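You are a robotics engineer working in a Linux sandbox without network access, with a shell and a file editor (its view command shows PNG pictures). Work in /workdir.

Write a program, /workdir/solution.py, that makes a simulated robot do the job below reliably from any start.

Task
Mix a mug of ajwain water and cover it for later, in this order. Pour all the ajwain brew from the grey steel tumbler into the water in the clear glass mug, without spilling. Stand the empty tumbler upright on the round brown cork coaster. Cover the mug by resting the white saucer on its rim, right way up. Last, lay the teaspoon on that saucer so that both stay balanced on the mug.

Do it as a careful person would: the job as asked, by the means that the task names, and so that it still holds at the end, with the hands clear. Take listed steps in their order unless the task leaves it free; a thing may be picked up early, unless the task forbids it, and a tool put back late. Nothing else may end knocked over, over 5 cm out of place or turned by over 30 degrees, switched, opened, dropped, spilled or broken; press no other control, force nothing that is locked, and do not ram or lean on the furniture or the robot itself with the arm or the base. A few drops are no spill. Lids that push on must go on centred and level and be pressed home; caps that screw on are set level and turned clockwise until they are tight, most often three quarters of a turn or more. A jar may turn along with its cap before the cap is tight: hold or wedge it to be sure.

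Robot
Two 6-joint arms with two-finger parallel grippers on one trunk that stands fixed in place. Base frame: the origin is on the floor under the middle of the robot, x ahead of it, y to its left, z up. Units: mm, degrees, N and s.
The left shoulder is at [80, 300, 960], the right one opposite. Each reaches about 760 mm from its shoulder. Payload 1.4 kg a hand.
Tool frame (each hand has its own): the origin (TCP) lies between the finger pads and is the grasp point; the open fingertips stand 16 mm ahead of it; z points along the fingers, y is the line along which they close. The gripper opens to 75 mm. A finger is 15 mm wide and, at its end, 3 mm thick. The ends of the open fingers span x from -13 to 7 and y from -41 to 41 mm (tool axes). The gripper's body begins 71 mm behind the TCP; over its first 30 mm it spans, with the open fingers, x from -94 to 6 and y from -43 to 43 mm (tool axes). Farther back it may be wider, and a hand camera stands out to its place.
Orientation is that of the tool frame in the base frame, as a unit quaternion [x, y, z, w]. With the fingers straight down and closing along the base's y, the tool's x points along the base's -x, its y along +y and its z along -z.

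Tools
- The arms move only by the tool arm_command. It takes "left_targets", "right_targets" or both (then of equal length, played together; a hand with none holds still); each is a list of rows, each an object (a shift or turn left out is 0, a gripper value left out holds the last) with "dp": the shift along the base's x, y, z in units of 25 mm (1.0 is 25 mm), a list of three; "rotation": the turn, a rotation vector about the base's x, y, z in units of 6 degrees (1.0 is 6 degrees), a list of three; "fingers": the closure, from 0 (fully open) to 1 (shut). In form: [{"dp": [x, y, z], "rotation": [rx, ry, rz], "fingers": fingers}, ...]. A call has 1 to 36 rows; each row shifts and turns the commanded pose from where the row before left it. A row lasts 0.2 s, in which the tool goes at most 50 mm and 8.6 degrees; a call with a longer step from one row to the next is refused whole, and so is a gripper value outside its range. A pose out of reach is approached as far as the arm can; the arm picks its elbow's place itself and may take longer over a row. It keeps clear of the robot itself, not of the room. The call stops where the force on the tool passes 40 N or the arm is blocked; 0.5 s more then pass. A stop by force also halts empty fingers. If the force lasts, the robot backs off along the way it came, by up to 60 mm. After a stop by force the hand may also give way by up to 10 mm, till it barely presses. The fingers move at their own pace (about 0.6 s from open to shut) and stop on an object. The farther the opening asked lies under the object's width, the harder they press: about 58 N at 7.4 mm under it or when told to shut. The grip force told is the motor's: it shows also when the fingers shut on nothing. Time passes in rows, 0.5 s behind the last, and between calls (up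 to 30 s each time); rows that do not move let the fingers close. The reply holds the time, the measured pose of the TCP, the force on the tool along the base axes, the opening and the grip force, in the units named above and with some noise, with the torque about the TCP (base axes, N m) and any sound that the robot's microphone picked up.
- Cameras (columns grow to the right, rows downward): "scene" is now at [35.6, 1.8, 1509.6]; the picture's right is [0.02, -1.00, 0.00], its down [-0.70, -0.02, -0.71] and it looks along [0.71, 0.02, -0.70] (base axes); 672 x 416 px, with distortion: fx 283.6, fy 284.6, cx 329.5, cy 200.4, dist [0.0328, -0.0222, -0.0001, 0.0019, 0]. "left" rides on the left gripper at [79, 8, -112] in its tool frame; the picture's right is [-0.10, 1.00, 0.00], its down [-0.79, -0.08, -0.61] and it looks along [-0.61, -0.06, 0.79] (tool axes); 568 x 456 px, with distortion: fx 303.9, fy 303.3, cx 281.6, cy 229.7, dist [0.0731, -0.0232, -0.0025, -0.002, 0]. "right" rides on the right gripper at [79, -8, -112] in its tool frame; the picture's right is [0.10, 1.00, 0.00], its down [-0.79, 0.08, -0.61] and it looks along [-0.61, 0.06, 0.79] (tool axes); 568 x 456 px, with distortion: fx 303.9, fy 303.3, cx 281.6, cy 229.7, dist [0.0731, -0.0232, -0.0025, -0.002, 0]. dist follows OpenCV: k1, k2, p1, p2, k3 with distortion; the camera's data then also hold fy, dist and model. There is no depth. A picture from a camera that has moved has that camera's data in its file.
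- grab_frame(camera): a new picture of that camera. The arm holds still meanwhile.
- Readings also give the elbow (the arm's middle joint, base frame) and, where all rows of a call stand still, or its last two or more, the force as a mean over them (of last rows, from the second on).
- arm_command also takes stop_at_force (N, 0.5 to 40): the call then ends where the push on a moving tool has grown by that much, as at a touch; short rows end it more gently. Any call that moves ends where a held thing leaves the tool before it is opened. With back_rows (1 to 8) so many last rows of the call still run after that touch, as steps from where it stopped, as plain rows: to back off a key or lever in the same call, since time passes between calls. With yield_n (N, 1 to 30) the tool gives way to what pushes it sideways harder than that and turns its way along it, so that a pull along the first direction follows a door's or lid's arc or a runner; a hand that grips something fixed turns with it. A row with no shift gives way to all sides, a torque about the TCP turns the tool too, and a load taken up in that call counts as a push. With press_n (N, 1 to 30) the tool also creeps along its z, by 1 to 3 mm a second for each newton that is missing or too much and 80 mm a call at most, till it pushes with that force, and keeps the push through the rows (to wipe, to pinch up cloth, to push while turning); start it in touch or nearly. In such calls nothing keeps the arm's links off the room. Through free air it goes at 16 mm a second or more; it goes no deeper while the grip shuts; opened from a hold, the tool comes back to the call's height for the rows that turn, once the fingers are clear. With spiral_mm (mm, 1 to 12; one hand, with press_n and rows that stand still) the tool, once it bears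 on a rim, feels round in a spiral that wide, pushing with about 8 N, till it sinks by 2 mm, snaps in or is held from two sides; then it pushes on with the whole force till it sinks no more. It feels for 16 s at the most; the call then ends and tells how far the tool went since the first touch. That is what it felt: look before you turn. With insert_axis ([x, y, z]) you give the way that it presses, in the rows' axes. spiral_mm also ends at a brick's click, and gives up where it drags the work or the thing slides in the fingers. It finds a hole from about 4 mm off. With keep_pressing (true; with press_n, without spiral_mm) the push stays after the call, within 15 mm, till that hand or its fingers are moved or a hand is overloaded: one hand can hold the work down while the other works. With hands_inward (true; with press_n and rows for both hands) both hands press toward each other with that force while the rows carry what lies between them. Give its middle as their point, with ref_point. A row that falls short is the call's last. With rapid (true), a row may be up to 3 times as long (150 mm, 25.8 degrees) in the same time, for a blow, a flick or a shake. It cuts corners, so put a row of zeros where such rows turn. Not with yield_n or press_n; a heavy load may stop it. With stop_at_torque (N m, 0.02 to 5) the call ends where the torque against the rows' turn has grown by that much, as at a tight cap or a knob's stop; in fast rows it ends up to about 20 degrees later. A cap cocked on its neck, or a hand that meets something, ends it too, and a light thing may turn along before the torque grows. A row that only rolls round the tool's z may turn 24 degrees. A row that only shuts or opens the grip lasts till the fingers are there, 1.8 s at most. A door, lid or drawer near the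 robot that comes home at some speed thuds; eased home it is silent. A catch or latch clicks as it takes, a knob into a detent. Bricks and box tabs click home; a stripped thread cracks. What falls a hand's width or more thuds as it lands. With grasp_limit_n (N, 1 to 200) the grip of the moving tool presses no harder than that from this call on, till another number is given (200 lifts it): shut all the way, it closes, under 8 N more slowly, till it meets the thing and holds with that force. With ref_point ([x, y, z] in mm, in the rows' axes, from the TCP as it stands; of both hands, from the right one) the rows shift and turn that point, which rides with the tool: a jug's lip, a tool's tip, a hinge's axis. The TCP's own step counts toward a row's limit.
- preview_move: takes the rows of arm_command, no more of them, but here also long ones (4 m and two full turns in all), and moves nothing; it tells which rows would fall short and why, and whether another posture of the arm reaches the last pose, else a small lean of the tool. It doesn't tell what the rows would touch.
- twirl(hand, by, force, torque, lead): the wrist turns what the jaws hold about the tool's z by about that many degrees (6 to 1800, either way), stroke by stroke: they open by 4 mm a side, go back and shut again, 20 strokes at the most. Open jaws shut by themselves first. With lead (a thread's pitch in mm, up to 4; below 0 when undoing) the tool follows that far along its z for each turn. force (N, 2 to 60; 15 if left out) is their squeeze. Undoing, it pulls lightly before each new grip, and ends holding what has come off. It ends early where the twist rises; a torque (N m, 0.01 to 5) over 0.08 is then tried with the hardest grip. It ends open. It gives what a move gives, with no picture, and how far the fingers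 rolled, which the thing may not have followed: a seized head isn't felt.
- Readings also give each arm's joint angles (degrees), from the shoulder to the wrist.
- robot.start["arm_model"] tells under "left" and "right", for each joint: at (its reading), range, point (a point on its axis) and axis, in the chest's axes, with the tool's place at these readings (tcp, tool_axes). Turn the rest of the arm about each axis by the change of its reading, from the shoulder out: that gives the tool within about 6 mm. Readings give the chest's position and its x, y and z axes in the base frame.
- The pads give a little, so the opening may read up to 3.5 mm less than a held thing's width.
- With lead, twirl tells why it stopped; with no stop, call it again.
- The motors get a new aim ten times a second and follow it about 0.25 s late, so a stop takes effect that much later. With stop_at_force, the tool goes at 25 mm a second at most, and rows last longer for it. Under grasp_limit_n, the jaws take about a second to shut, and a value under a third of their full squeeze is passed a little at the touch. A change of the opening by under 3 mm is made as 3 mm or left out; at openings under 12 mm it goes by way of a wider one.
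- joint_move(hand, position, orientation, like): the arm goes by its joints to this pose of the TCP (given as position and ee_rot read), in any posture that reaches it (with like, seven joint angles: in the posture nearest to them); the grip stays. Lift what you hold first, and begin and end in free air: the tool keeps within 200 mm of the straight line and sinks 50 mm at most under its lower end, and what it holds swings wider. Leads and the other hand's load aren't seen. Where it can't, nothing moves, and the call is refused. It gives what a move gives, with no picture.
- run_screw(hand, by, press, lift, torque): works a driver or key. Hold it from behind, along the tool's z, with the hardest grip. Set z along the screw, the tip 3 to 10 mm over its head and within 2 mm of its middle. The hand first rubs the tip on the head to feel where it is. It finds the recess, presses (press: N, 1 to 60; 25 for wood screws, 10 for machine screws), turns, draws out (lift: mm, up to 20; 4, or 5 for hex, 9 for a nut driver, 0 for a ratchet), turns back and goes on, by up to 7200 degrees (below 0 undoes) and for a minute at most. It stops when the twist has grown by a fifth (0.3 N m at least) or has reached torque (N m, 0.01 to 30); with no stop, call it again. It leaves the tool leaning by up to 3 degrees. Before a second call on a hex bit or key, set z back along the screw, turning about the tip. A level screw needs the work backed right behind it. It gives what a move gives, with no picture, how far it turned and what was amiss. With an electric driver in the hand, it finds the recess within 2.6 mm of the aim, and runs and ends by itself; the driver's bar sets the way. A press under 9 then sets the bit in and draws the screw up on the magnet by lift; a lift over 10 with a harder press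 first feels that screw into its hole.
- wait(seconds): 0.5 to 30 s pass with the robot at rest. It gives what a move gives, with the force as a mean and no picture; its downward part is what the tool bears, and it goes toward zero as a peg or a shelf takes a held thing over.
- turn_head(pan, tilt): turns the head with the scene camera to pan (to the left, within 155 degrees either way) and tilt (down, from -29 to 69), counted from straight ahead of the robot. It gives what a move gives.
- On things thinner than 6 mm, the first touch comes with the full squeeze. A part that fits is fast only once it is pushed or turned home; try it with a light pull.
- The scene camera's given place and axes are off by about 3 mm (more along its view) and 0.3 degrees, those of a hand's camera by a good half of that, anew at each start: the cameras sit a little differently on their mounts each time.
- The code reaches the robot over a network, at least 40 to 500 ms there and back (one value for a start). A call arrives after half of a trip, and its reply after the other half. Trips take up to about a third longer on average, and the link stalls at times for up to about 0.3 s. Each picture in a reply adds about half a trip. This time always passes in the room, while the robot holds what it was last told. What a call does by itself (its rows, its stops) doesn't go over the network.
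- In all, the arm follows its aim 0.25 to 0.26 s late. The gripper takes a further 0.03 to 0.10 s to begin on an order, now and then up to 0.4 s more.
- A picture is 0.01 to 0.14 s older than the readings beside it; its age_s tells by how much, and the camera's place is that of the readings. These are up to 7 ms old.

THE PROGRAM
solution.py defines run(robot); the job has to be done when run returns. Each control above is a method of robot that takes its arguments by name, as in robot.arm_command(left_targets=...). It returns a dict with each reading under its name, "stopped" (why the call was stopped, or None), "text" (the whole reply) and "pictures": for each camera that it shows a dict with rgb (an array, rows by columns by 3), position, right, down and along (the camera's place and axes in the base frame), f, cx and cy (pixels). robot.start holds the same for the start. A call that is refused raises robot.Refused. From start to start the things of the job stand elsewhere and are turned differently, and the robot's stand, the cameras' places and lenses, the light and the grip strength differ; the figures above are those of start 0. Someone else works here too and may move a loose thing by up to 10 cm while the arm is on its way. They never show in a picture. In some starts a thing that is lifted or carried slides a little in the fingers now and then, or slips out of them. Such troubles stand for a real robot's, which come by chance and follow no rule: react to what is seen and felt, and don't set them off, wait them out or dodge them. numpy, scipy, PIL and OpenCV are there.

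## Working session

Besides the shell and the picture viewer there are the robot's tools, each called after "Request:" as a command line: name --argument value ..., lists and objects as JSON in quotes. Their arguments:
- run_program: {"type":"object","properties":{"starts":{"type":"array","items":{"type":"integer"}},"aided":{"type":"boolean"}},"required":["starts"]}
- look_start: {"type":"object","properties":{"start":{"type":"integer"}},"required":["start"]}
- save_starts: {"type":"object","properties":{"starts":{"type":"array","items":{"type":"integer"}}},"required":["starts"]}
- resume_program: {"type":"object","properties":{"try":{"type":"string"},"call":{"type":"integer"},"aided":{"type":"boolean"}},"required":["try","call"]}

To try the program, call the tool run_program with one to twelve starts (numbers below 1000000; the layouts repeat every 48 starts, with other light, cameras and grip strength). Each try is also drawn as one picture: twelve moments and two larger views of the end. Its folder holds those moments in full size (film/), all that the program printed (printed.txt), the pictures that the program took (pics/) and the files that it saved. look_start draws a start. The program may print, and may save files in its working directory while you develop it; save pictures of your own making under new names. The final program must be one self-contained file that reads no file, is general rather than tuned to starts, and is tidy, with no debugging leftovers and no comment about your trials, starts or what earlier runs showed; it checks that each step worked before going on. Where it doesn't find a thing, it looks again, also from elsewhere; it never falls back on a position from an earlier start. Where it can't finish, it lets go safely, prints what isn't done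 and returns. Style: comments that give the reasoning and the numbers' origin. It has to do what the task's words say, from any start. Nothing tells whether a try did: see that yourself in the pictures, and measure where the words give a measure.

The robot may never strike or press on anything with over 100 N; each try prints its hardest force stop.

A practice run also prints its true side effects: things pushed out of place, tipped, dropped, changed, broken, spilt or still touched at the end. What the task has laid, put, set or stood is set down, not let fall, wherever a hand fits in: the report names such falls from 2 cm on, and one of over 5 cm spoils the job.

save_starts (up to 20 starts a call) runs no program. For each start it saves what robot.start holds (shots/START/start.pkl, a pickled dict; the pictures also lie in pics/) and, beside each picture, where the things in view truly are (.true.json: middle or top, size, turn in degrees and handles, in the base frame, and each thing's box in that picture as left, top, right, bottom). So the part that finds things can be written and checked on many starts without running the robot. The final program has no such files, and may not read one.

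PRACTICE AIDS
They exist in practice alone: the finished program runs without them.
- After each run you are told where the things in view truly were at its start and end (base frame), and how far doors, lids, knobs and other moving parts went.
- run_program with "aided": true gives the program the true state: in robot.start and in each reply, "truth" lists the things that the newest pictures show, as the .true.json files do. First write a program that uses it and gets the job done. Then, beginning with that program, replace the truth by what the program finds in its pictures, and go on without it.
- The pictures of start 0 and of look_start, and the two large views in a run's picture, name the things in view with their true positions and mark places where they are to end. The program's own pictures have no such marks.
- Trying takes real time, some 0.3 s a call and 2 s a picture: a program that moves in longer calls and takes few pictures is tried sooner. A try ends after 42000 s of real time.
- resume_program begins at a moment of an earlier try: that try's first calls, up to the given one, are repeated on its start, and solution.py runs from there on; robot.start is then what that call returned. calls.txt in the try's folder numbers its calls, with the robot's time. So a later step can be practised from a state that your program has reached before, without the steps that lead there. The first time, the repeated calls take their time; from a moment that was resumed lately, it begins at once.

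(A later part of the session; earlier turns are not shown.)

Request:
run_program --starts '[222,223,224,225,226,227,228,229,230,231,232,233]'

```text
start 222: the program ran to its end; ended at 499 s after 177 calls; force stops 0; side effects: none; picture: runs/040_start222/film.png
truly, at the start (base frame, mm): steel tumbler middle [463.0, 68.0, 957.0], turned -178.0 degrees; glass mug middle [632.0, 90.0, 955.0], turned 54.0 degrees; coaster middle [761.0, 57.0, 913.0], turned -86.0 degrees; saucer middle [650.0, -198.0, 920.0], turned 116.0 degrees; rim of the glass mug top [623.0, 78.0, 1000.0], turned -138.0 degrees; teaspoon middle [438.0, -63.0, 918.0], turned -125.0 degrees; kitchen scale tare button middle [628.0, 459.0, 929.0], slid to -0.0 (shut 0.0, open 2.0)
truly, at the end (base frame, mm): steel tumbler middle [759.0, 65.0, 963.0], turned 157.0 degrees; glass mug middle [632.0, 90.0, 955.0], turned 54.0 degrees; coaster middle [761.0, 57.0, 913.0], turned -86.0 degrees; saucer middle [623.0, 78.0, 1008.0], turned 140.0 degrees; rim of the glass mug top [623.0, 78.0, 1000.0], turned -138.0 degrees; teaspoon middle [620.0, 79.0, 1023.0], turned -145.0 degrees; kitchen scale tare button middle [628.0, 459.0, 929.0], slid to -0.0 (shut 0.0, open 2.0)
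truly, parts that move: kitchen scale tare button slides from 0 (shut) to 2 (open) mm: -0 at the start, -0 to -0 on the way, -0 at the end; top drawer slides from 0 (shut) to 475 (open) mm: 0 at the start, 0 to 0 on the way, 0 at the end; grinder dial turns from 0 (shut) to 144 (open) degrees: 0 at the start, 0 to 0 on the way, 0 at the end; kettle switch turns from 0 (shut) to 14 (open) degrees: 0 at the start, 0 to 0 on the way, 0 at the end; kettle lid turns from 0 (shut) to 82 (open) degrees: -0 at the start, -0 to -0 on the way, -0 at the end; narrow unit drawer slides from 0 (shut) to 475 (open) mm: 0 at the start, 0 to 0 on the way, 0 at the end
Done.

start 223: the program ran to its end; ended at 411 s after 177 calls; force stops 0; side effects: none; picture: runs/040_start223/film.png
truly, at the start (base frame, mm): steel tumbler middle [492.0, 38.0, 957.0], turned -43.0 degrees; glass mug middle [681.0, -162.0, 955.0], turned 11.0 degrees; coaster middle [690.0, 132.0, 913.0], turned -161.0 degrees; saucer middle [505.0, -378.0, 920.0], turned 70.0 degrees; rim of the glass mug top [666.0, -165.0, 1000.0], turned 179.0 degrees; teaspoon middle [373.0, -126.0, 918.0], turned -93.0 degrees; kitchen scale tare button middle [628.0, 309.0, 929.0], slid to -0.0 (shut 0.0, open 2.0); top drawer middle [572.0, 490.0, 779.0], slid to 0.0 (shut 0.0, open 475.0); kitchen scale middle [710.0, 370.0, 919.0], turned -86.0 degrees
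truly, at the end (base frame, mm): steel tumbler middle [697.0, 135.0, 963.0], turned 8.0 degrees; glass mug middle [681.0, -162.0, 955.0], turned 11.0 degrees; coaster middle [690.0, 132.0, 913.0], turned -161.0 degrees; saucer middle [666.0, -166.0, 1008.0], turned 94.0 degrees; rim of the glass mug top [666.0, -165.0, 1000.0], turned 179.0 degrees; teaspoon middle [678.0, -163.0, 1021.0], turned -168.0 degrees; top drawer middle [572.0, 490.0, 779.0], slid to 0.0 (shut 0.0, open 475.0)
truly, parts that move: kitchen scale tare button slides from 0 (shut) to 2 (open) mm: -0 at the start, -0 to -0 on the way, -0 at the end; top drawer slides from 0 (shut) to 475 (open) mm: 0 at the start, 0 to 0 on the way, 0 at the end; grinder dial turns from 0 (shut) to 144 (open) degrees: 0 at the start, 0 to 0 on the way, 0 at the end; kettle switch turns from 0 (shut) to 14 (open) degrees: 0 at the start, 0 to 0 on the way, 0 at the end; kettle lid turns from 0 (shut) to 82 (open) degrees: -0 at the start, -0 to -0 on the way, -0 at the end; left counter cupboard door turns from 0 (shut) to 108 (open) degrees: 0 at the start, 0 to 0 on the way, 0 at the end; timer dial turns from 0 (shut) to 355 (open) degrees: 0 at the start, 0 to 0 on the way, 0 at the end; second drawer slides from 0 (shut) to 475 (open) mm: 0 at the start, 0 to 0 on the way, 0 at the end
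Done.

start 224: the program ran to its end; ended at 228 s after 80 calls; force stops 0; side effects: none; picture: runs/040_start224/film.png
truly, at the start (base frame, mm): steel tumbler middle [464.0, 48.0, 957.0], turned -141.0 degrees; glass mug middle [667.0, -35.0, 955.0], turned -115.0 degrees; coaster middle [708.0, 126.0, 913.0], turned -146.0 degrees; saucer middle [685.0, -287.0, 920.0], turned -159.0 degrees; rim of the glass mug top [673.0, -21.0, 1000.0], turned 53.0 degrees; teaspoon middle [482.0, -216.0, 918.0], turned 108.0 degrees; kitchen scale tare button middle [678.0, 409.0, 929.0], slid to -0.0 (shut 0.0, open 2.0); right counter cupboard door middle [424.0, -309.0, 511.0], turned to 0.0 degrees (shut 0.0, open 108.0); top drawer middle [622.0, 590.0, 779.0], slid to 0.0 (shut 0.0, open 475.0); left counter cupboard door middle [424.0, 89.0, 511.0], turned to 0.0 degrees (shut 0.0, open 108.0)
truly, at the end (base frame, mm): steel tumbler middle [712.0, 126.0, 963.0], turned -127.0 degrees; glass mug middle [667.0, -34.0, 955.0], turned -116.0 degrees; coaster middle [708.0, 126.0, 913.0], turned -146.0 degrees; saucer middle [685.0, -287.0, 920.0], turned -159.0 degrees; rim of the glass mug top [673.0, -21.0, 1000.0], turned 52.0 degrees; teaspoon middle [482.0, -216.0, 918.0], turned 108.0 degrees
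truly, parts that move: kitchen scale tare button slides from 0 (shut) to 2 (open) mm: -0 at the start, -0 to -0 on the way, -0 at the end; right counter cupboard door turns from 0 (shut) to 108 (open) degrees: 0 at the start, 0 to 0 on the way, 0 at the end; top drawer slides from 0 (shut) to 475 (open) mm: 0 at the start, 0 to 0 on the way, 0 at the end; left counter cupboard door turns from 0 (shut) to 108 (open) degrees: 0 at the start, 0 to 0 on the way, 0 at the end; grinder dial turns from 0 (shut) to 144 (open) degrees: 0 at the start, 0 to 0 on the way, 0 at the end; kettle switch turns from 0 (shut) to 14 (open) degrees: 0 at the start, 0 to 0 on the way, 0 at the end; kettle lid turns from 0 (shut) to 82 (open) degrees: -0 at the start, -0 to -0 on the way, -0 at the end; second drawer slides from 0 (shut) to 475 (open) mm: 0 at the start, 0 to 0 on the way, 0 at the end
Trouble: neither arm can take the teaspoon to its place.
Trouble: neither arm can take the teaspoon to its place.
Trouble: neither arm can take the teaspoon to its place.
Trouble: neither arm can take the teaspoon to its place.
Trouble: neither arm can take the teaspoon to its place.
Trouble: neither arm can take the teaspoon to its place.
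Trouble: neither arm can take the teaspoon to its place.
Cannot go on: 7 attempts have failed. Not done, or not checked at the end: cover the mug with the saucer; lay the teaspoon on the saucer; stand the tumbler on the coaster

start 225: the program ran to its end; ended at 525 s after 223 calls; force stops 0; side effects: none; picture: runs/040_start225/film.png
truly, at the start (base frame, mm): steel tumbler middle [484.0, 166.0, 957.0], turned -107.0 degrees; glass mug middle [698.0, 40.0, 955.0], turned -153.0 degrees; coaster middle [651.0, 245.0, 913.0], turned -115.0 degrees; saucer middle [642.0, -231.0, 920.0], turned -161.0 degrees; rim of the glass mug top [711.0, 47.0, 1000.0], turned 15.0 degrees; teaspoon middle [447.0, -145.0, 918.0], turned 84.0 degrees; narrow unit drawer middle [574.0, -610.0, 781.0], slid to 0.0 (shut 0.0, open 475.0)
truly, at the end (base frame, mm): steel tumbler middle [654.0, 247.0, 963.0], turned -131.0 degrees; glass mug middle [698.0, 40.0, 955.0], turned -153.0 degrees; coaster middle [651.0, 245.0, 913.0], turned -115.0 degrees; saucer middle [715.0, 48.0, 1008.0], turned -141.0 degrees; rim of the glass mug top [711.0, 47.0, 1000.0], turned 15.0 degrees; teaspoon middle [701.0, 49.0, 1022.0], turned 163.0 degrees; kitchen scale tare button middle [628.0, 509.0, 929.0], slid to -0.0 (shut 0.0, open 2.0)
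truly, parts that move: narrow unit drawer slides from 0 (shut) to 475 (open) mm: 0 at the start, 0 to 0 on the way, 0 at the end; kitchen scale tare button slides from 0 (shut) to 2 (open) mm: -0 at the start, -0 to -0 on the way, -0 at the end; grinder dial turns from 0 (shut) to 144 (open) degrees: 0 at the start, 0 to 0 on the way, 0 at the end; kettle switch turns from 0 (shut) to 14 (open) degrees: 0 at the start, 0 to 0 on the way, 0 at the end; kettle lid turns from 0 (shut) to 82 (open) degrees: -0 at the start, -0 to -0 on the way, -0 at the end; right counter cupboard door turns from 0 (shut) to 108 (open) degrees: 0 at the start, 0 to 0 on the way, 0 at the end; induction plate heat dial turns from 210 (shut) to 0 (open) degrees: 210 at the start, 210 to 210 on the way, 210 at the end; top drawer slides from 0 (shut) to 475 (open) mm: 0 at the start, 0 to 0 on the way, 0 at the end
Done.

start 226: the program ran to its end; ended at 441 s after 178 calls; force stops 0; side effects: none; picture: runs/040_start226/film.png
truly, at the start (base frame, mm): steel tumbler middle [532.0, 161.0, 957.0], turned -94.0 degrees; glass mug middle [569.0, 43.0, 955.0], turned 114.0 degrees; coaster middle [788.0, 44.0, 913.0], turned 61.0 degrees; saucer middle [642.0, -187.0, 920.0], turned -113.0 degrees; rim of the glass mug top [575.0, 29.0, 1000.0], turned -78.0 degrees; teaspoon middle [426.0, -178.0, 918.0], turned 107.0 degrees; right counter cupboard door middle [424.0, -259.0, 511.0], turned to 0.0 degrees (shut 0.0, open 108.0); kitchen scale tare button middle [678.0, 459.0, 929.0], slid to -0.0 (shut 0.0, open 2.0); left counter cupboard door middle [424.0, 139.0, 511.0], turned to 0.0 degrees (shut 0.0, open 108.0)
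truly, at the end (base frame, mm): steel tumbler middle [781.0, 41.0, 963.0], turned -146.0 degrees; glass mug middle [569.0, 43.0, 955.0], turned 114.0 degrees; coaster middle [788.0, 44.0, 913.0], turned 61.0 degrees; saucer middle [575.0, 28.0, 1008.0], turned -113.0 degrees; rim of the glass mug top [575.0, 29.0, 1000.0], turned -78.0 degrees; teaspoon middle [559.0, 18.0, 1020.0], turned 31.0 degrees
truly, parts that move: right counter cupboard door turns from 0 (shut) to 108 (open) degrees: 0 at the start, 0 to 0 on the way, 0 at the end; kitchen scale tare button slides from 0 (shut) to 2 (open) mm: -0 at the start, -0 to -0 on the way, -0 at the end; left counter cupboard door turns from 0 (shut) to 108 (open) degrees: 0 at the start, 0 to 0 on the way, 0 at the end; grinder dial turns from 0 (shut) to 144 (open) degrees: 0 at the start, 0 to 0 on the way, 0 at the end; kettle switch turns from 0 (shut) to 14 (open) degrees: 0 at the start, 0 to 0 on the way, 0 at the end; kettle lid turns from 0 (shut) to 82 (open) degrees: -0 at the start, -0 to -0 on the way, -0 at the end; top drawer slides from 0 (shut) to 475 (open) mm: 0 at the start, 0 to 0 on the way, 0 at the end; narrow unit drawer slides from 0 (shut) to 475 (open) mm: 0 at the start, 0 to 0 on the way, 0 at the end
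Done.

start 227: the program ran to its end; ended at 357 s after 143 calls; force stops 0; side effects: none; picture: runs/040_start227/film.png
truly, at the start (base frame, mm): steel tumbler middle [471.0, 94.0, 957.0], turned -27.0 degrees; glass mug middle [701.0, 37.0, 955.0], turned -1.0 degrees; coaster middle [644.0, 289.0, 913.0], turned 118.0 degrees; saucer middle [675.0, -177.0, 920.0], turned 87.0 degrees; rim of the glass mug top [686.0, 37.0, 1000.0], turned 167.0 degrees; teaspoon middle [423.0, -104.0, 918.0], turned -64.0 degrees; narrow unit drawer middle [574.0, -610.0, 781.0], slid to 0.0 (shut 0.0, open 475.0)
truly, at the end (base frame, mm): steel tumbler middle [647.0, 290.0, 963.0], turned -2.0 degrees; glass mug middle [701.0, 37.0, 955.0], turned -2.0 degrees; coaster middle [644.0, 289.0, 913.0], turned 118.0 degrees; saucer middle [688.0, 36.0, 1008.0], turned 101.0 degrees; rim of the glass mug top [686.0, 37.0, 1000.0], turned 166.0 degrees; teaspoon middle [660.0, 47.0, 1017.0], turned -26.0 degrees; kitchen scale tare button middle [628.0, 509.0, 929.0], slid to -0.0 (shut 0.0, open 2.0)
truly, parts that move: narrow unit drawer slides from 0 (shut) to 475 (open) mm: 0 at the start, 0 to 0 on the way, 0 at the end; kitchen scale tare button slides from 0 (shut) to 2 (open) mm: -0 at the start, -0 to -0 on the way, -0 at the end; grinder dial turns from 0 (shut) to 144 (open) degrees: 0 at the start, 0 to 0 on the way, 0 at the end; kettle switch turns from 0 (shut) to 14 (open) degrees: 0 at the start, 0 to 0 on the way, 0 at the end; kettle lid turns from 0 (shut) to 82 (open) degrees: -0 at the start, -0 to -0 on the way, -0 at the end; induction plate heat dial turns from 210 (shut) to 0 (open) degrees: 210 at the start, 210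 to 210 on the way, 210 at the end; right counter cupboard door turns from 0 (shut) to 108 (open) degrees: 0 at the start, 0 to 0 on the way, 0 at the end; top drawer slides from 0 (shut) to 475 (open) mm: 0 at the start, 0 to 0 on the way, 0 at the end
Done.

start 228: the program ran to its end; ended at 388 s after 147 calls; force stops 0; side effects: none; picture: runs/040_start228/film.png
truly, at the start (base frame, mm): steel tumbler middle [456.0, 236.0, 957.0], turned -174.0 degrees; glass mug middle [634.0, -38.0, 955.0], turned -3.0 degrees; coaster middle [662.0, 72.0, 913.0], turned 86.0 degrees; saucer middle [690.0, -256.0, 920.0], turned -75.0 degrees; rim of the glass mug top [619.0, -37.0, 1000.0], turned 165.0 degrees; teaspoon middle [404.0, -108.0, 918.0], turned 175.0 degrees; kitchen scale tare button middle [628.0, 409.0, 929.0], slid to -0.0 (shut 0.0, open 2.0)
truly, at the end (base frame, mm): steel tumbler middle [662.0, 72.0, 963.0], turned 129.0 degrees; glass mug middle [635.0, -39.0, 955.0], turned -4.0 degrees; coaster middle [662.0, 72.0, 913.0], turned 86.0 degrees; saucer middle [620.0, -38.0, 1008.0], turned -55.0 degrees; rim of the glass mug top [620.0, -38.0, 1000.0], turned 164.0 degrees; teaspoon middle [610.0, -40.0, 1023.0], turned -158.0 degrees; kitchen scale tare button middle [628.0, 409.0, 929.0], slid to -0.0 (shut 0.0, open 2.0)
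truly, parts that move: kitchen scale tare button slides from 0 (shut) to 2 (open) mm: -0 at the start, -0 to -0 on the way, -0 at the end; grinder dial turns from 0 (shut) to 144 (open) degrees: 0 at the start, 0 to 0 on the way, 0 at the end; kettle switch turns from 0 (shut) to 14 (open) degrees: 0 at the start, 0 to 0 on the way, 0 at the end; top drawer slides from 0 (shut) to 475 (open) mm: 0 at the start, 0 to 0 on the way, 0 at the end; kettle lid turns from 0 (shut) to 82 (open) degrees: -0 at the start, -0 to -0 on the way, -0 at the end; right counter cupboard door turns from 0 (shut) to 108 (open) degrees: 0 at the start, 0 to 0 on the way, 0 at the end
Done.

start 229: the program ran to its end; ended at 392 s after 159 calls; force stops 0; side effects: none; picture: runs/040_start229/film.png
truly, at the start (base frame, mm): steel tumbler middle [405.0, 159.0, 957.0], turned 79.0 degrees; glass mug middle [601.0, -29.0, 955.0], turned 78.0 degrees; coaster middle [731.0, 37.0, 913.0], turned -100.0 degrees; saucer middle [653.0, -218.0, 920.0], turned 153.0 degrees; rim of the glass mug top [598.0, -44.0, 1000.0], turned -114.0 degrees; teaspoon middle [413.0, -61.0, 918.0], turned 153.0 degrees
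truly, at the end (base frame, mm): steel tumbler middle [722.0, 40.0, 963.0], turned 64.0 degrees; glass mug middle [602.0, -30.0, 955.0], turned 77.0 degrees; coaster middle [731.0, 37.0, 913.0], turned -100.0 degrees; saucer middle [599.0, -44.0, 1008.0], turned 176.0 degrees; rim of the glass mug top [598.0, -44.0, 1000.0], turned -115.0 degrees; teaspoon middle [605.0, -42.0, 1022.0], turned -152.0 degrees; kitchen scale tare button middle [628.0, 409.0, 929.0], slid to -0.0 (shut 0.0, open 2.0)
truly, parts that move: kitchen scale tare button slides from 0 (shut) to 2 (open) mm: -0 at the start, -0 to -0 on the way, -0 at the end; grinder dial turns from 0 (shut) to 144 (open) degrees: 0 at the start, 0 to 0 on the way, 0 at the end; top drawer slides from 0 (shut) to 475 (open) mm: 0 at the start, 0 to 0 on the way, 0 at the end; kettle switch turns from 0 (shut) to 14 (open) degrees: 0 at the start, 0 to 0 on the way, 0 at the end; kettle lid turns from 0 (shut) to 82 (open) degrees: -0 at the start, -0 to -0 on the way, -0 at the end; left counter cupboard door turns from 0 (shut) to 108 (open) degrees: 0 at the start, 0 to 0 on the way, 0 at the end; second drawer slides from 0 (shut) to 475 (open) mm: 0 at the start, 0 to 0 on the way, 0 at the end; narrow unit drawer slides from 0 (shut) to 475 (open) mm: 0 at the start, 0 to 0 on the way, 0 at the end
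Done.

start 230: the program ran to its end; ended at 325 s after 138 calls; force stops 0; side effects: none; picture: runs/040_start230/film.png
truly, at the start (base frame, mm): steel tumbler middle [479.0, 232.0, 957.0], turned 77.0 degrees; glass mug middle [582.0, -82.0, 955.0], turned 76.0 degrees; coaster middle [671.0, 174.0, 913.0], turned 166.0 degrees; saucer middle [584.0, -331.0, 920.0], turned -75.0 degrees; rim of the glass mug top [578.0, -97.0, 1000.0], turned -116.0 degrees; teaspoon middle [425.0, -255.0, 918.0], turned 116.0 degrees; kitchen scale tare button middle [628.0, 409.0, 929.0], slid to -0.0 (shut 0.0, open 2.0)
truly, at the end (base frame, mm): steel tumbler middle [675.0, 174.0, 963.0], turned 75.0 degrees; glass mug middle [582.0, -83.0, 955.0], turned 75.0 degrees; coaster middle [671.0, 174.0, 913.0], turned 166.0 degrees; saucer middle [580.0, -97.0, 1008.0], turned -77.0 degrees; rim of the glass mug top [579.0, -98.0, 1000.0], turned -117.0 degrees; teaspoon middle [571.0, -100.0, 1023.0], turned -158.0 degrees; kitchen scale tare button middle [628.0, 409.0, 929.0], slid to -0.0 (shut 0.0, open 2.0)
truly, parts that move: kitchen scale tare button slides from 0 (shut) to 2 (open) mm: -0 at the start, -0 to -0 on the way, -0 at the end; grinder dial turns from 0 (shut) to 144 (open) degrees: 0 at the start, 0 to 0 on the way, 0 at the end; kettle switch turns from 0 (shut) to 14 (open) degrees: 0 at the start, 0 to 0 on the way, 0 at the end; kettle lid turns from 0 (shut) to 82 (open) degrees: -0 at the start, -0 to -0 on the way, -0 at the end; top drawer slides from 0 (shut) to 475 (open) mm: 0 at the start, 0 to 0 on the way, 0 at the end; narrow unit drawer slides from 0 (shut) to 475 (open) mm: 0 at the start, 0 to 0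 on the way, 0 at the end; right counter cupboard door turns from 0 (shut) to 108 (open) degrees: 0 at the start, 0 to 0 on the way, 0 at the end
Done.

start 231: the program ran to its end; ended at 317 s after 137 calls; force stops 0; side effects: none; picture: runs/040_start231/film.png
truly, at the start (base frame, mm): steel tumbler middle [484.0, 248.0, 957.0], turned 49.0 degrees; glass mug middle [557.0, -36.0, 955.0], turned -44.0 degrees; coaster middle [552.0, 106.0, 913.0], turned 76.0 degrees; saucer middle [655.0, -277.0, 920.0], turned 159.0 degrees; rim of the glass mug top [546.0, -26.0, 1000.0], turned 124.0 degrees; teaspoon middle [392.0, -136.0, 918.0], turned -117.0 degrees; kitchen scale tare button middle [628.0, 409.0, 929.0], slid to -0.0 (shut 0.0, open 2.0)
truly, at the end (base frame, mm): steel tumbler middle [557.0, 105.0, 963.0], turned 32.0 degrees; glass mug middle [557.0, -36.0, 955.0], turned -44.0 degrees; coaster middle [552.0, 106.0, 913.0], turned 76.0 degrees; saucer middle [546.0, -26.0, 1008.0], turned -174.0 degrees; rim of the glass mug top [546.0, -26.0, 1000.0], turned 124.0 degrees; teaspoon middle [547.0, -26.0, 1023.0], turned -150.0 degrees; kitchen scale tare button middle [628.0, 409.0, 929.0], slid to -0.0 (shut 0.0, open 2.0)
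truly, parts that move: kitchen scale tare button slides from 0 (shut) to 2 (open) mm: -0 at the start, -0 to -0 on the way, -0 at the end; grinder dial turns from 0 (shut) to 144 (open) degrees: 0 at the start, 0 to 0 on the way, 0 at the end; kettle switch turns from 0 (shut) to 14 (open) degrees: 0 at the start, 0 to 0 on the way, 0 at the end; top drawer slides from 0 (shut) to 475 (open) mm: 0 at the start, 0 to 0 on the way, 0 at the end; kettle lid turns from 0 (shut) to 82 (open) degrees: -0 at the start, -0 to -0 on the way, -0 at the end; right counter cupboard door turns from 0 (shut) to 108 (open) degrees: 0 at the start, 0 to 0 on the way, 0 at the end
Done.

start 232: the program ran to its end; ended at 558 s after 212 calls; force stops 0; side effects: none; picture: runs/040_start232/film.png
truly, at the start (base frame, mm): steel tumbler middle [460.0, 161.0, 957.0], turned 8.0 degrees; glass mug middle [592.0, 30.0, 955.0], turned 84.0 degrees; coaster middle [765.0, 27.0, 913.0], turned -138.0 degrees; saucer middle [644.0, -145.0, 920.0], turned -9.0 degrees; rim of the glass mug top [591.0, 15.0, 1000.0], turned -108.0 degrees; teaspoon middle [513.0, -48.0, 918.0], turned -95.0 degrees; right counter cupboard door middle [424.0, -259.0, 511.0], turned to 0.0 degrees (shut 0.0, open 108.0); kitchen scale tare button middle [678.0, 459.0, 929.0], slid to -0.0 (shut 0.0, open 2.0); left counter cupboard door middle [424.0, 139.0, 511.0], turned to 0.0 degrees (shut 0.0, open 108.0)
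truly, at the end (base frame, mm): steel tumbler middle [755.0, 29.0, 963.0], turned -31.0 degrees; glass mug middle [592.0, 30.0, 955.0], turned 84.0 degrees; coaster middle [765.0, 27.0, 913.0], turned -138.0 degrees; saucer middle [592.0, 16.0, 1008.0], turned 5.0 degrees; rim of the glass mug top [591.0, 15.0, 1000.0], turned -108.0 degrees; teaspoon middle [608.0, 17.0, 1021.0], turned 142.0 degrees
truly, parts that move: right counter cupboard door turns from 0 (shut) to 108 (open) degrees: 0 at the start, 0 to 0 on the way, 0 at the end; kitchen scale tare button slides from 0 (shut) to 2 (open) mm: -0 at the start, -0 to -0 on the way, -0 at the end; left counter cupboard door turns from 0 (shut) to 108 (open) degrees: 0 at the start, 0 to 0 on the way, 0 at the end; grinder dial turns from 0 (shut) to 144 (open) degrees: 0 at the start, 0 to 0 on the way, 0 at the end; kettle switch turns from 0 (shut) to 14 (open) degrees: 0 at the start, 0 to 0 on the way, 0 at the end; kettle lid turns from 0 (shut) to 82 (open) degrees: -0 at the start, -0 to -0 on the way, -0 at the end; top drawer slides from 0 (shut) to 475 (open) mm: 0 at the start, 0 to 0 on the way, 0 at the end; narrow unit drawer slides from 0 (shut) to 475 (open) mm: 0 at the start, 0 to 0 on the way, 0 at the end
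Done.

start 233: the program ran to its end; ended at 409 s after 159 calls; force stops 0; side effects: none; picture: runs/040_start233/film.png
truly, at the start (base frame, mm): steel tumbler middle [511.0, 168.0, 957.0], turned 94.0 degrees; glass mug middle [620.0, -46.0, 955.0], turned 18.0 degrees; coaster middle [665.0, 132.0, 913.0], turned -15.0 degrees; saucer middle [667.0, -255.0, 920.0], turned 45.0 degrees; rim of the glass mug top [606.0, -51.0, 1000.0], turned -174.0 degrees; teaspoon middle [384.0, -143.0, 918.0], turned 69.0 degrees; kitchen scale tare button middle [628.0, 359.0, 929.0], slid to -0.0 (shut 0.0, open 2.0); kitchen scale middle [710.0, 420.0, 919.0], turned -86.0 degrees; top drawer middle [572.0, 540.0, 779.0], slid to 0.0 (shut 0.0, open 475.0)
truly, at the end (base frame, mm): steel tumbler middle [666.0, 132.0, 963.0], turned 94.0 degrees; glass mug middle [620.0, -46.0, 955.0], turned 18.0 degrees; coaster middle [665.0, 132.0, 913.0], turned -15.0 degrees; saucer middle [606.0, -49.0, 1008.0], turned 66.0 degrees; rim of the glass mug top [606.0, -51.0, 1000.0], turned -174.0 degrees; teaspoon middle [583.0, -59.0, 1019.0], turned 22.0 degrees; kitchen scale tare button middle [628.0, 359.0, 929.0], slid to -0.0 (shut 0.0, open 2.0); top drawer middle [572.0, 540.0, 779.0], slid to 0.0 (shut 0.0, open 475.0)
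truly, parts that move: kitchen scale tare button slides from 0 (shut) to 2 (open) mm: -0 at the start, -0 to -0 on the way, -0 at the end; top drawer slides from 0 (shut) to 475 (open) mm: 0 at the start, 0 to 0 on the way, 0 at the end; grinder dial turns from 0 (shut) to 144 (open) degrees: 0 at the start, 0 to 0 on the way, 0 at the end; kettle switch turns from 0 (shut) to 14 (open) degrees: 0 at the start, 0 to 0 on the way, 0 at the end; kettle lid turns from 0 (shut) to 82 (open) degrees: -0 at the start, -0 to -0 on the way, -0 at the end; second drawer slides from 0 (shut) to 475 (open) mm: 0 at the start, 0 to 0 on the way, 0 at the end
Trouble: the teaspoon slipped out of the fingers.
Done.
```

```bash
cd /workdir; cut -c1-170 runs/040_start224/dev.txt | sed -n '1,16p;42,80p'; grep -n "def cover_mug" -A 32 src/p4.py
```

```text
     #8 scene  find-sau!  find-coa!  find-tum!  find-mug!  find-tea!
     #11 left  sau+
     #13 left  sau+ mug+
     #15 left  coa+
     #17 left  sau+ coa+ tum+ mug+ tea+
     #19 scene sau+ coa+ tum+ mug+ tea+
     #22 right coa+
     #24 right mug+
     #26 right sau+
     #28 right coa+ tum+ mug+
     #30 scene sau+ coa+ tum+ mug+ tea+
     #31 scene sau+ coa+ tum+ mug+ tea+
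fetch tumbler 66.61537364361592 34.58676254844655 False
PICK tumbler left 0
     #34 scene sau+ tum+ mug+ tea+
     #35 left  sau+ coa+ tum+ mug+0.68 tea+
SET tumbler [712.  128.  915.6] lean 0 pitch 27
 208 #72 line    l err [-0.3 -1.   2.5 -0.  -0.1 -0.1] w 65.5 | est [711.7 127.  972.7] 0 | 
 208 #72 settle  l err [-0.3 -1.   2.5 -0.  -0.1 -0.1] w 65.5 | est [711.7 127.  972.7] 0 | 
 210 #73 line    l err [ 1.7 -0.1  3.5 -0.4 -1.   0.1] w 65.5 | est [713.5 128.  963.7] 1 | 
 213 #75 jaws75  l  w 75.1 | est [714.3 127.7 962.1] 0 | 
 216 #76 line    l err [-1.1  1.  -5.7  0.   0.4 -0. ] w 75.1 | est [714.3 127.7 962.1] 0 | 
 218 #77 line    l err [-1.1  0.7 -4.   0.3  0.7  0.1] w 75.1 | est [714.3 127.7 962.1] 0 | 
     #80 scene sau+ coa+ tum+ mug+ tea+
fetch teaspoon inf 1.2899378278218365 False
Trouble: neither arm can take the teaspoon to its place.
fetch teaspoon inf 1.2899378278218365 False
Trouble: neither arm can take the teaspoon to its place.
fetch teaspoon inf 1.2899378278218365 False
Trouble: neither arm can take the teaspoon to its place.
fetch teaspoon inf 1.2899378278218365 False
Trouble: neither arm can take the teaspoon to its place.
fetch teaspoon inf 1.2899378278218365 False
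Trouble: neither arm can take the teaspoon to its place.
fetch teaspoon inf 1.2899378278218365 False
Trouble: neither arm can take the teaspoon to its place.
fetch teaspoon inf 1.2899378278218365 False
Trouble: neither arm can take the teaspoon to its place.
Cannot go on: 7 attempts have failed. Not done, or not checked at the end: cover the mug with the saucer; lay the teaspoon on the saucer; stand the tumbler on the coaster
580:    def cover_mug(self):
581-        """The saucer will overhang the mug. If the teaspoon would then be hard to get at, it is moved first."""
582-        world = self.world
583-        if not world.holder["saucer"] and not self.covered():
584-            now, world.anchor["saucer"] = world.anchor["saucer"], world.pose("mug") @ shift(0, 0, SEATS["mug"][1])
585-            holds = self.holds("teaspoon", self.on_saucer)
586-            move = world.holder["teaspoon"] or self.choose("teaspoon", holds)[0] > holds[0][0] + RELAY
587-            aside = move and self.aside("teaspoon", *holds[0][1:])
588-            world.anchor["saucer"] = now
589-            if move:
590-                self.put("teaspoon", aside)
591-        self.put_on("saucer", self.on_mug, "mug")
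592-
593-    def lay_teaspoon(self):
594-        """Lays it on the saucer. Should it have got in under the saucer's rim, the mug is uncovered for it."""
595-        world = self.world
596-        pose = world.pose("teaspoon")
597-        if (self.covered() and place(pose)[2] < COUNTER + 5 and not world.holder["teaspoon"]
598-                and length(world.offset("teaspoon", "mug")) < 160
599-                and all(self.plan_pick(arm, "teaspoon", grip, pose)[1] is None
600-                        for arm in self.arms.values() for grip, _ in grips("teaspoon"))):
601-            self.put("saucer", self.aside("saucer"))
602-        if not self.covered():
603-            self.cover_mug()
604-        self.put_on("teaspoon", self.on_saucer, "saucer")
605-
606-    def insist(self, step):
607-        """Carries out a step; after trouble it clears the hands and starts that step afresh."""
608-        for attempt in range(ATTEMPTS):
609-            try:
610-                if attempt:
611-                    self.clear_hands()
612-                return step()
```

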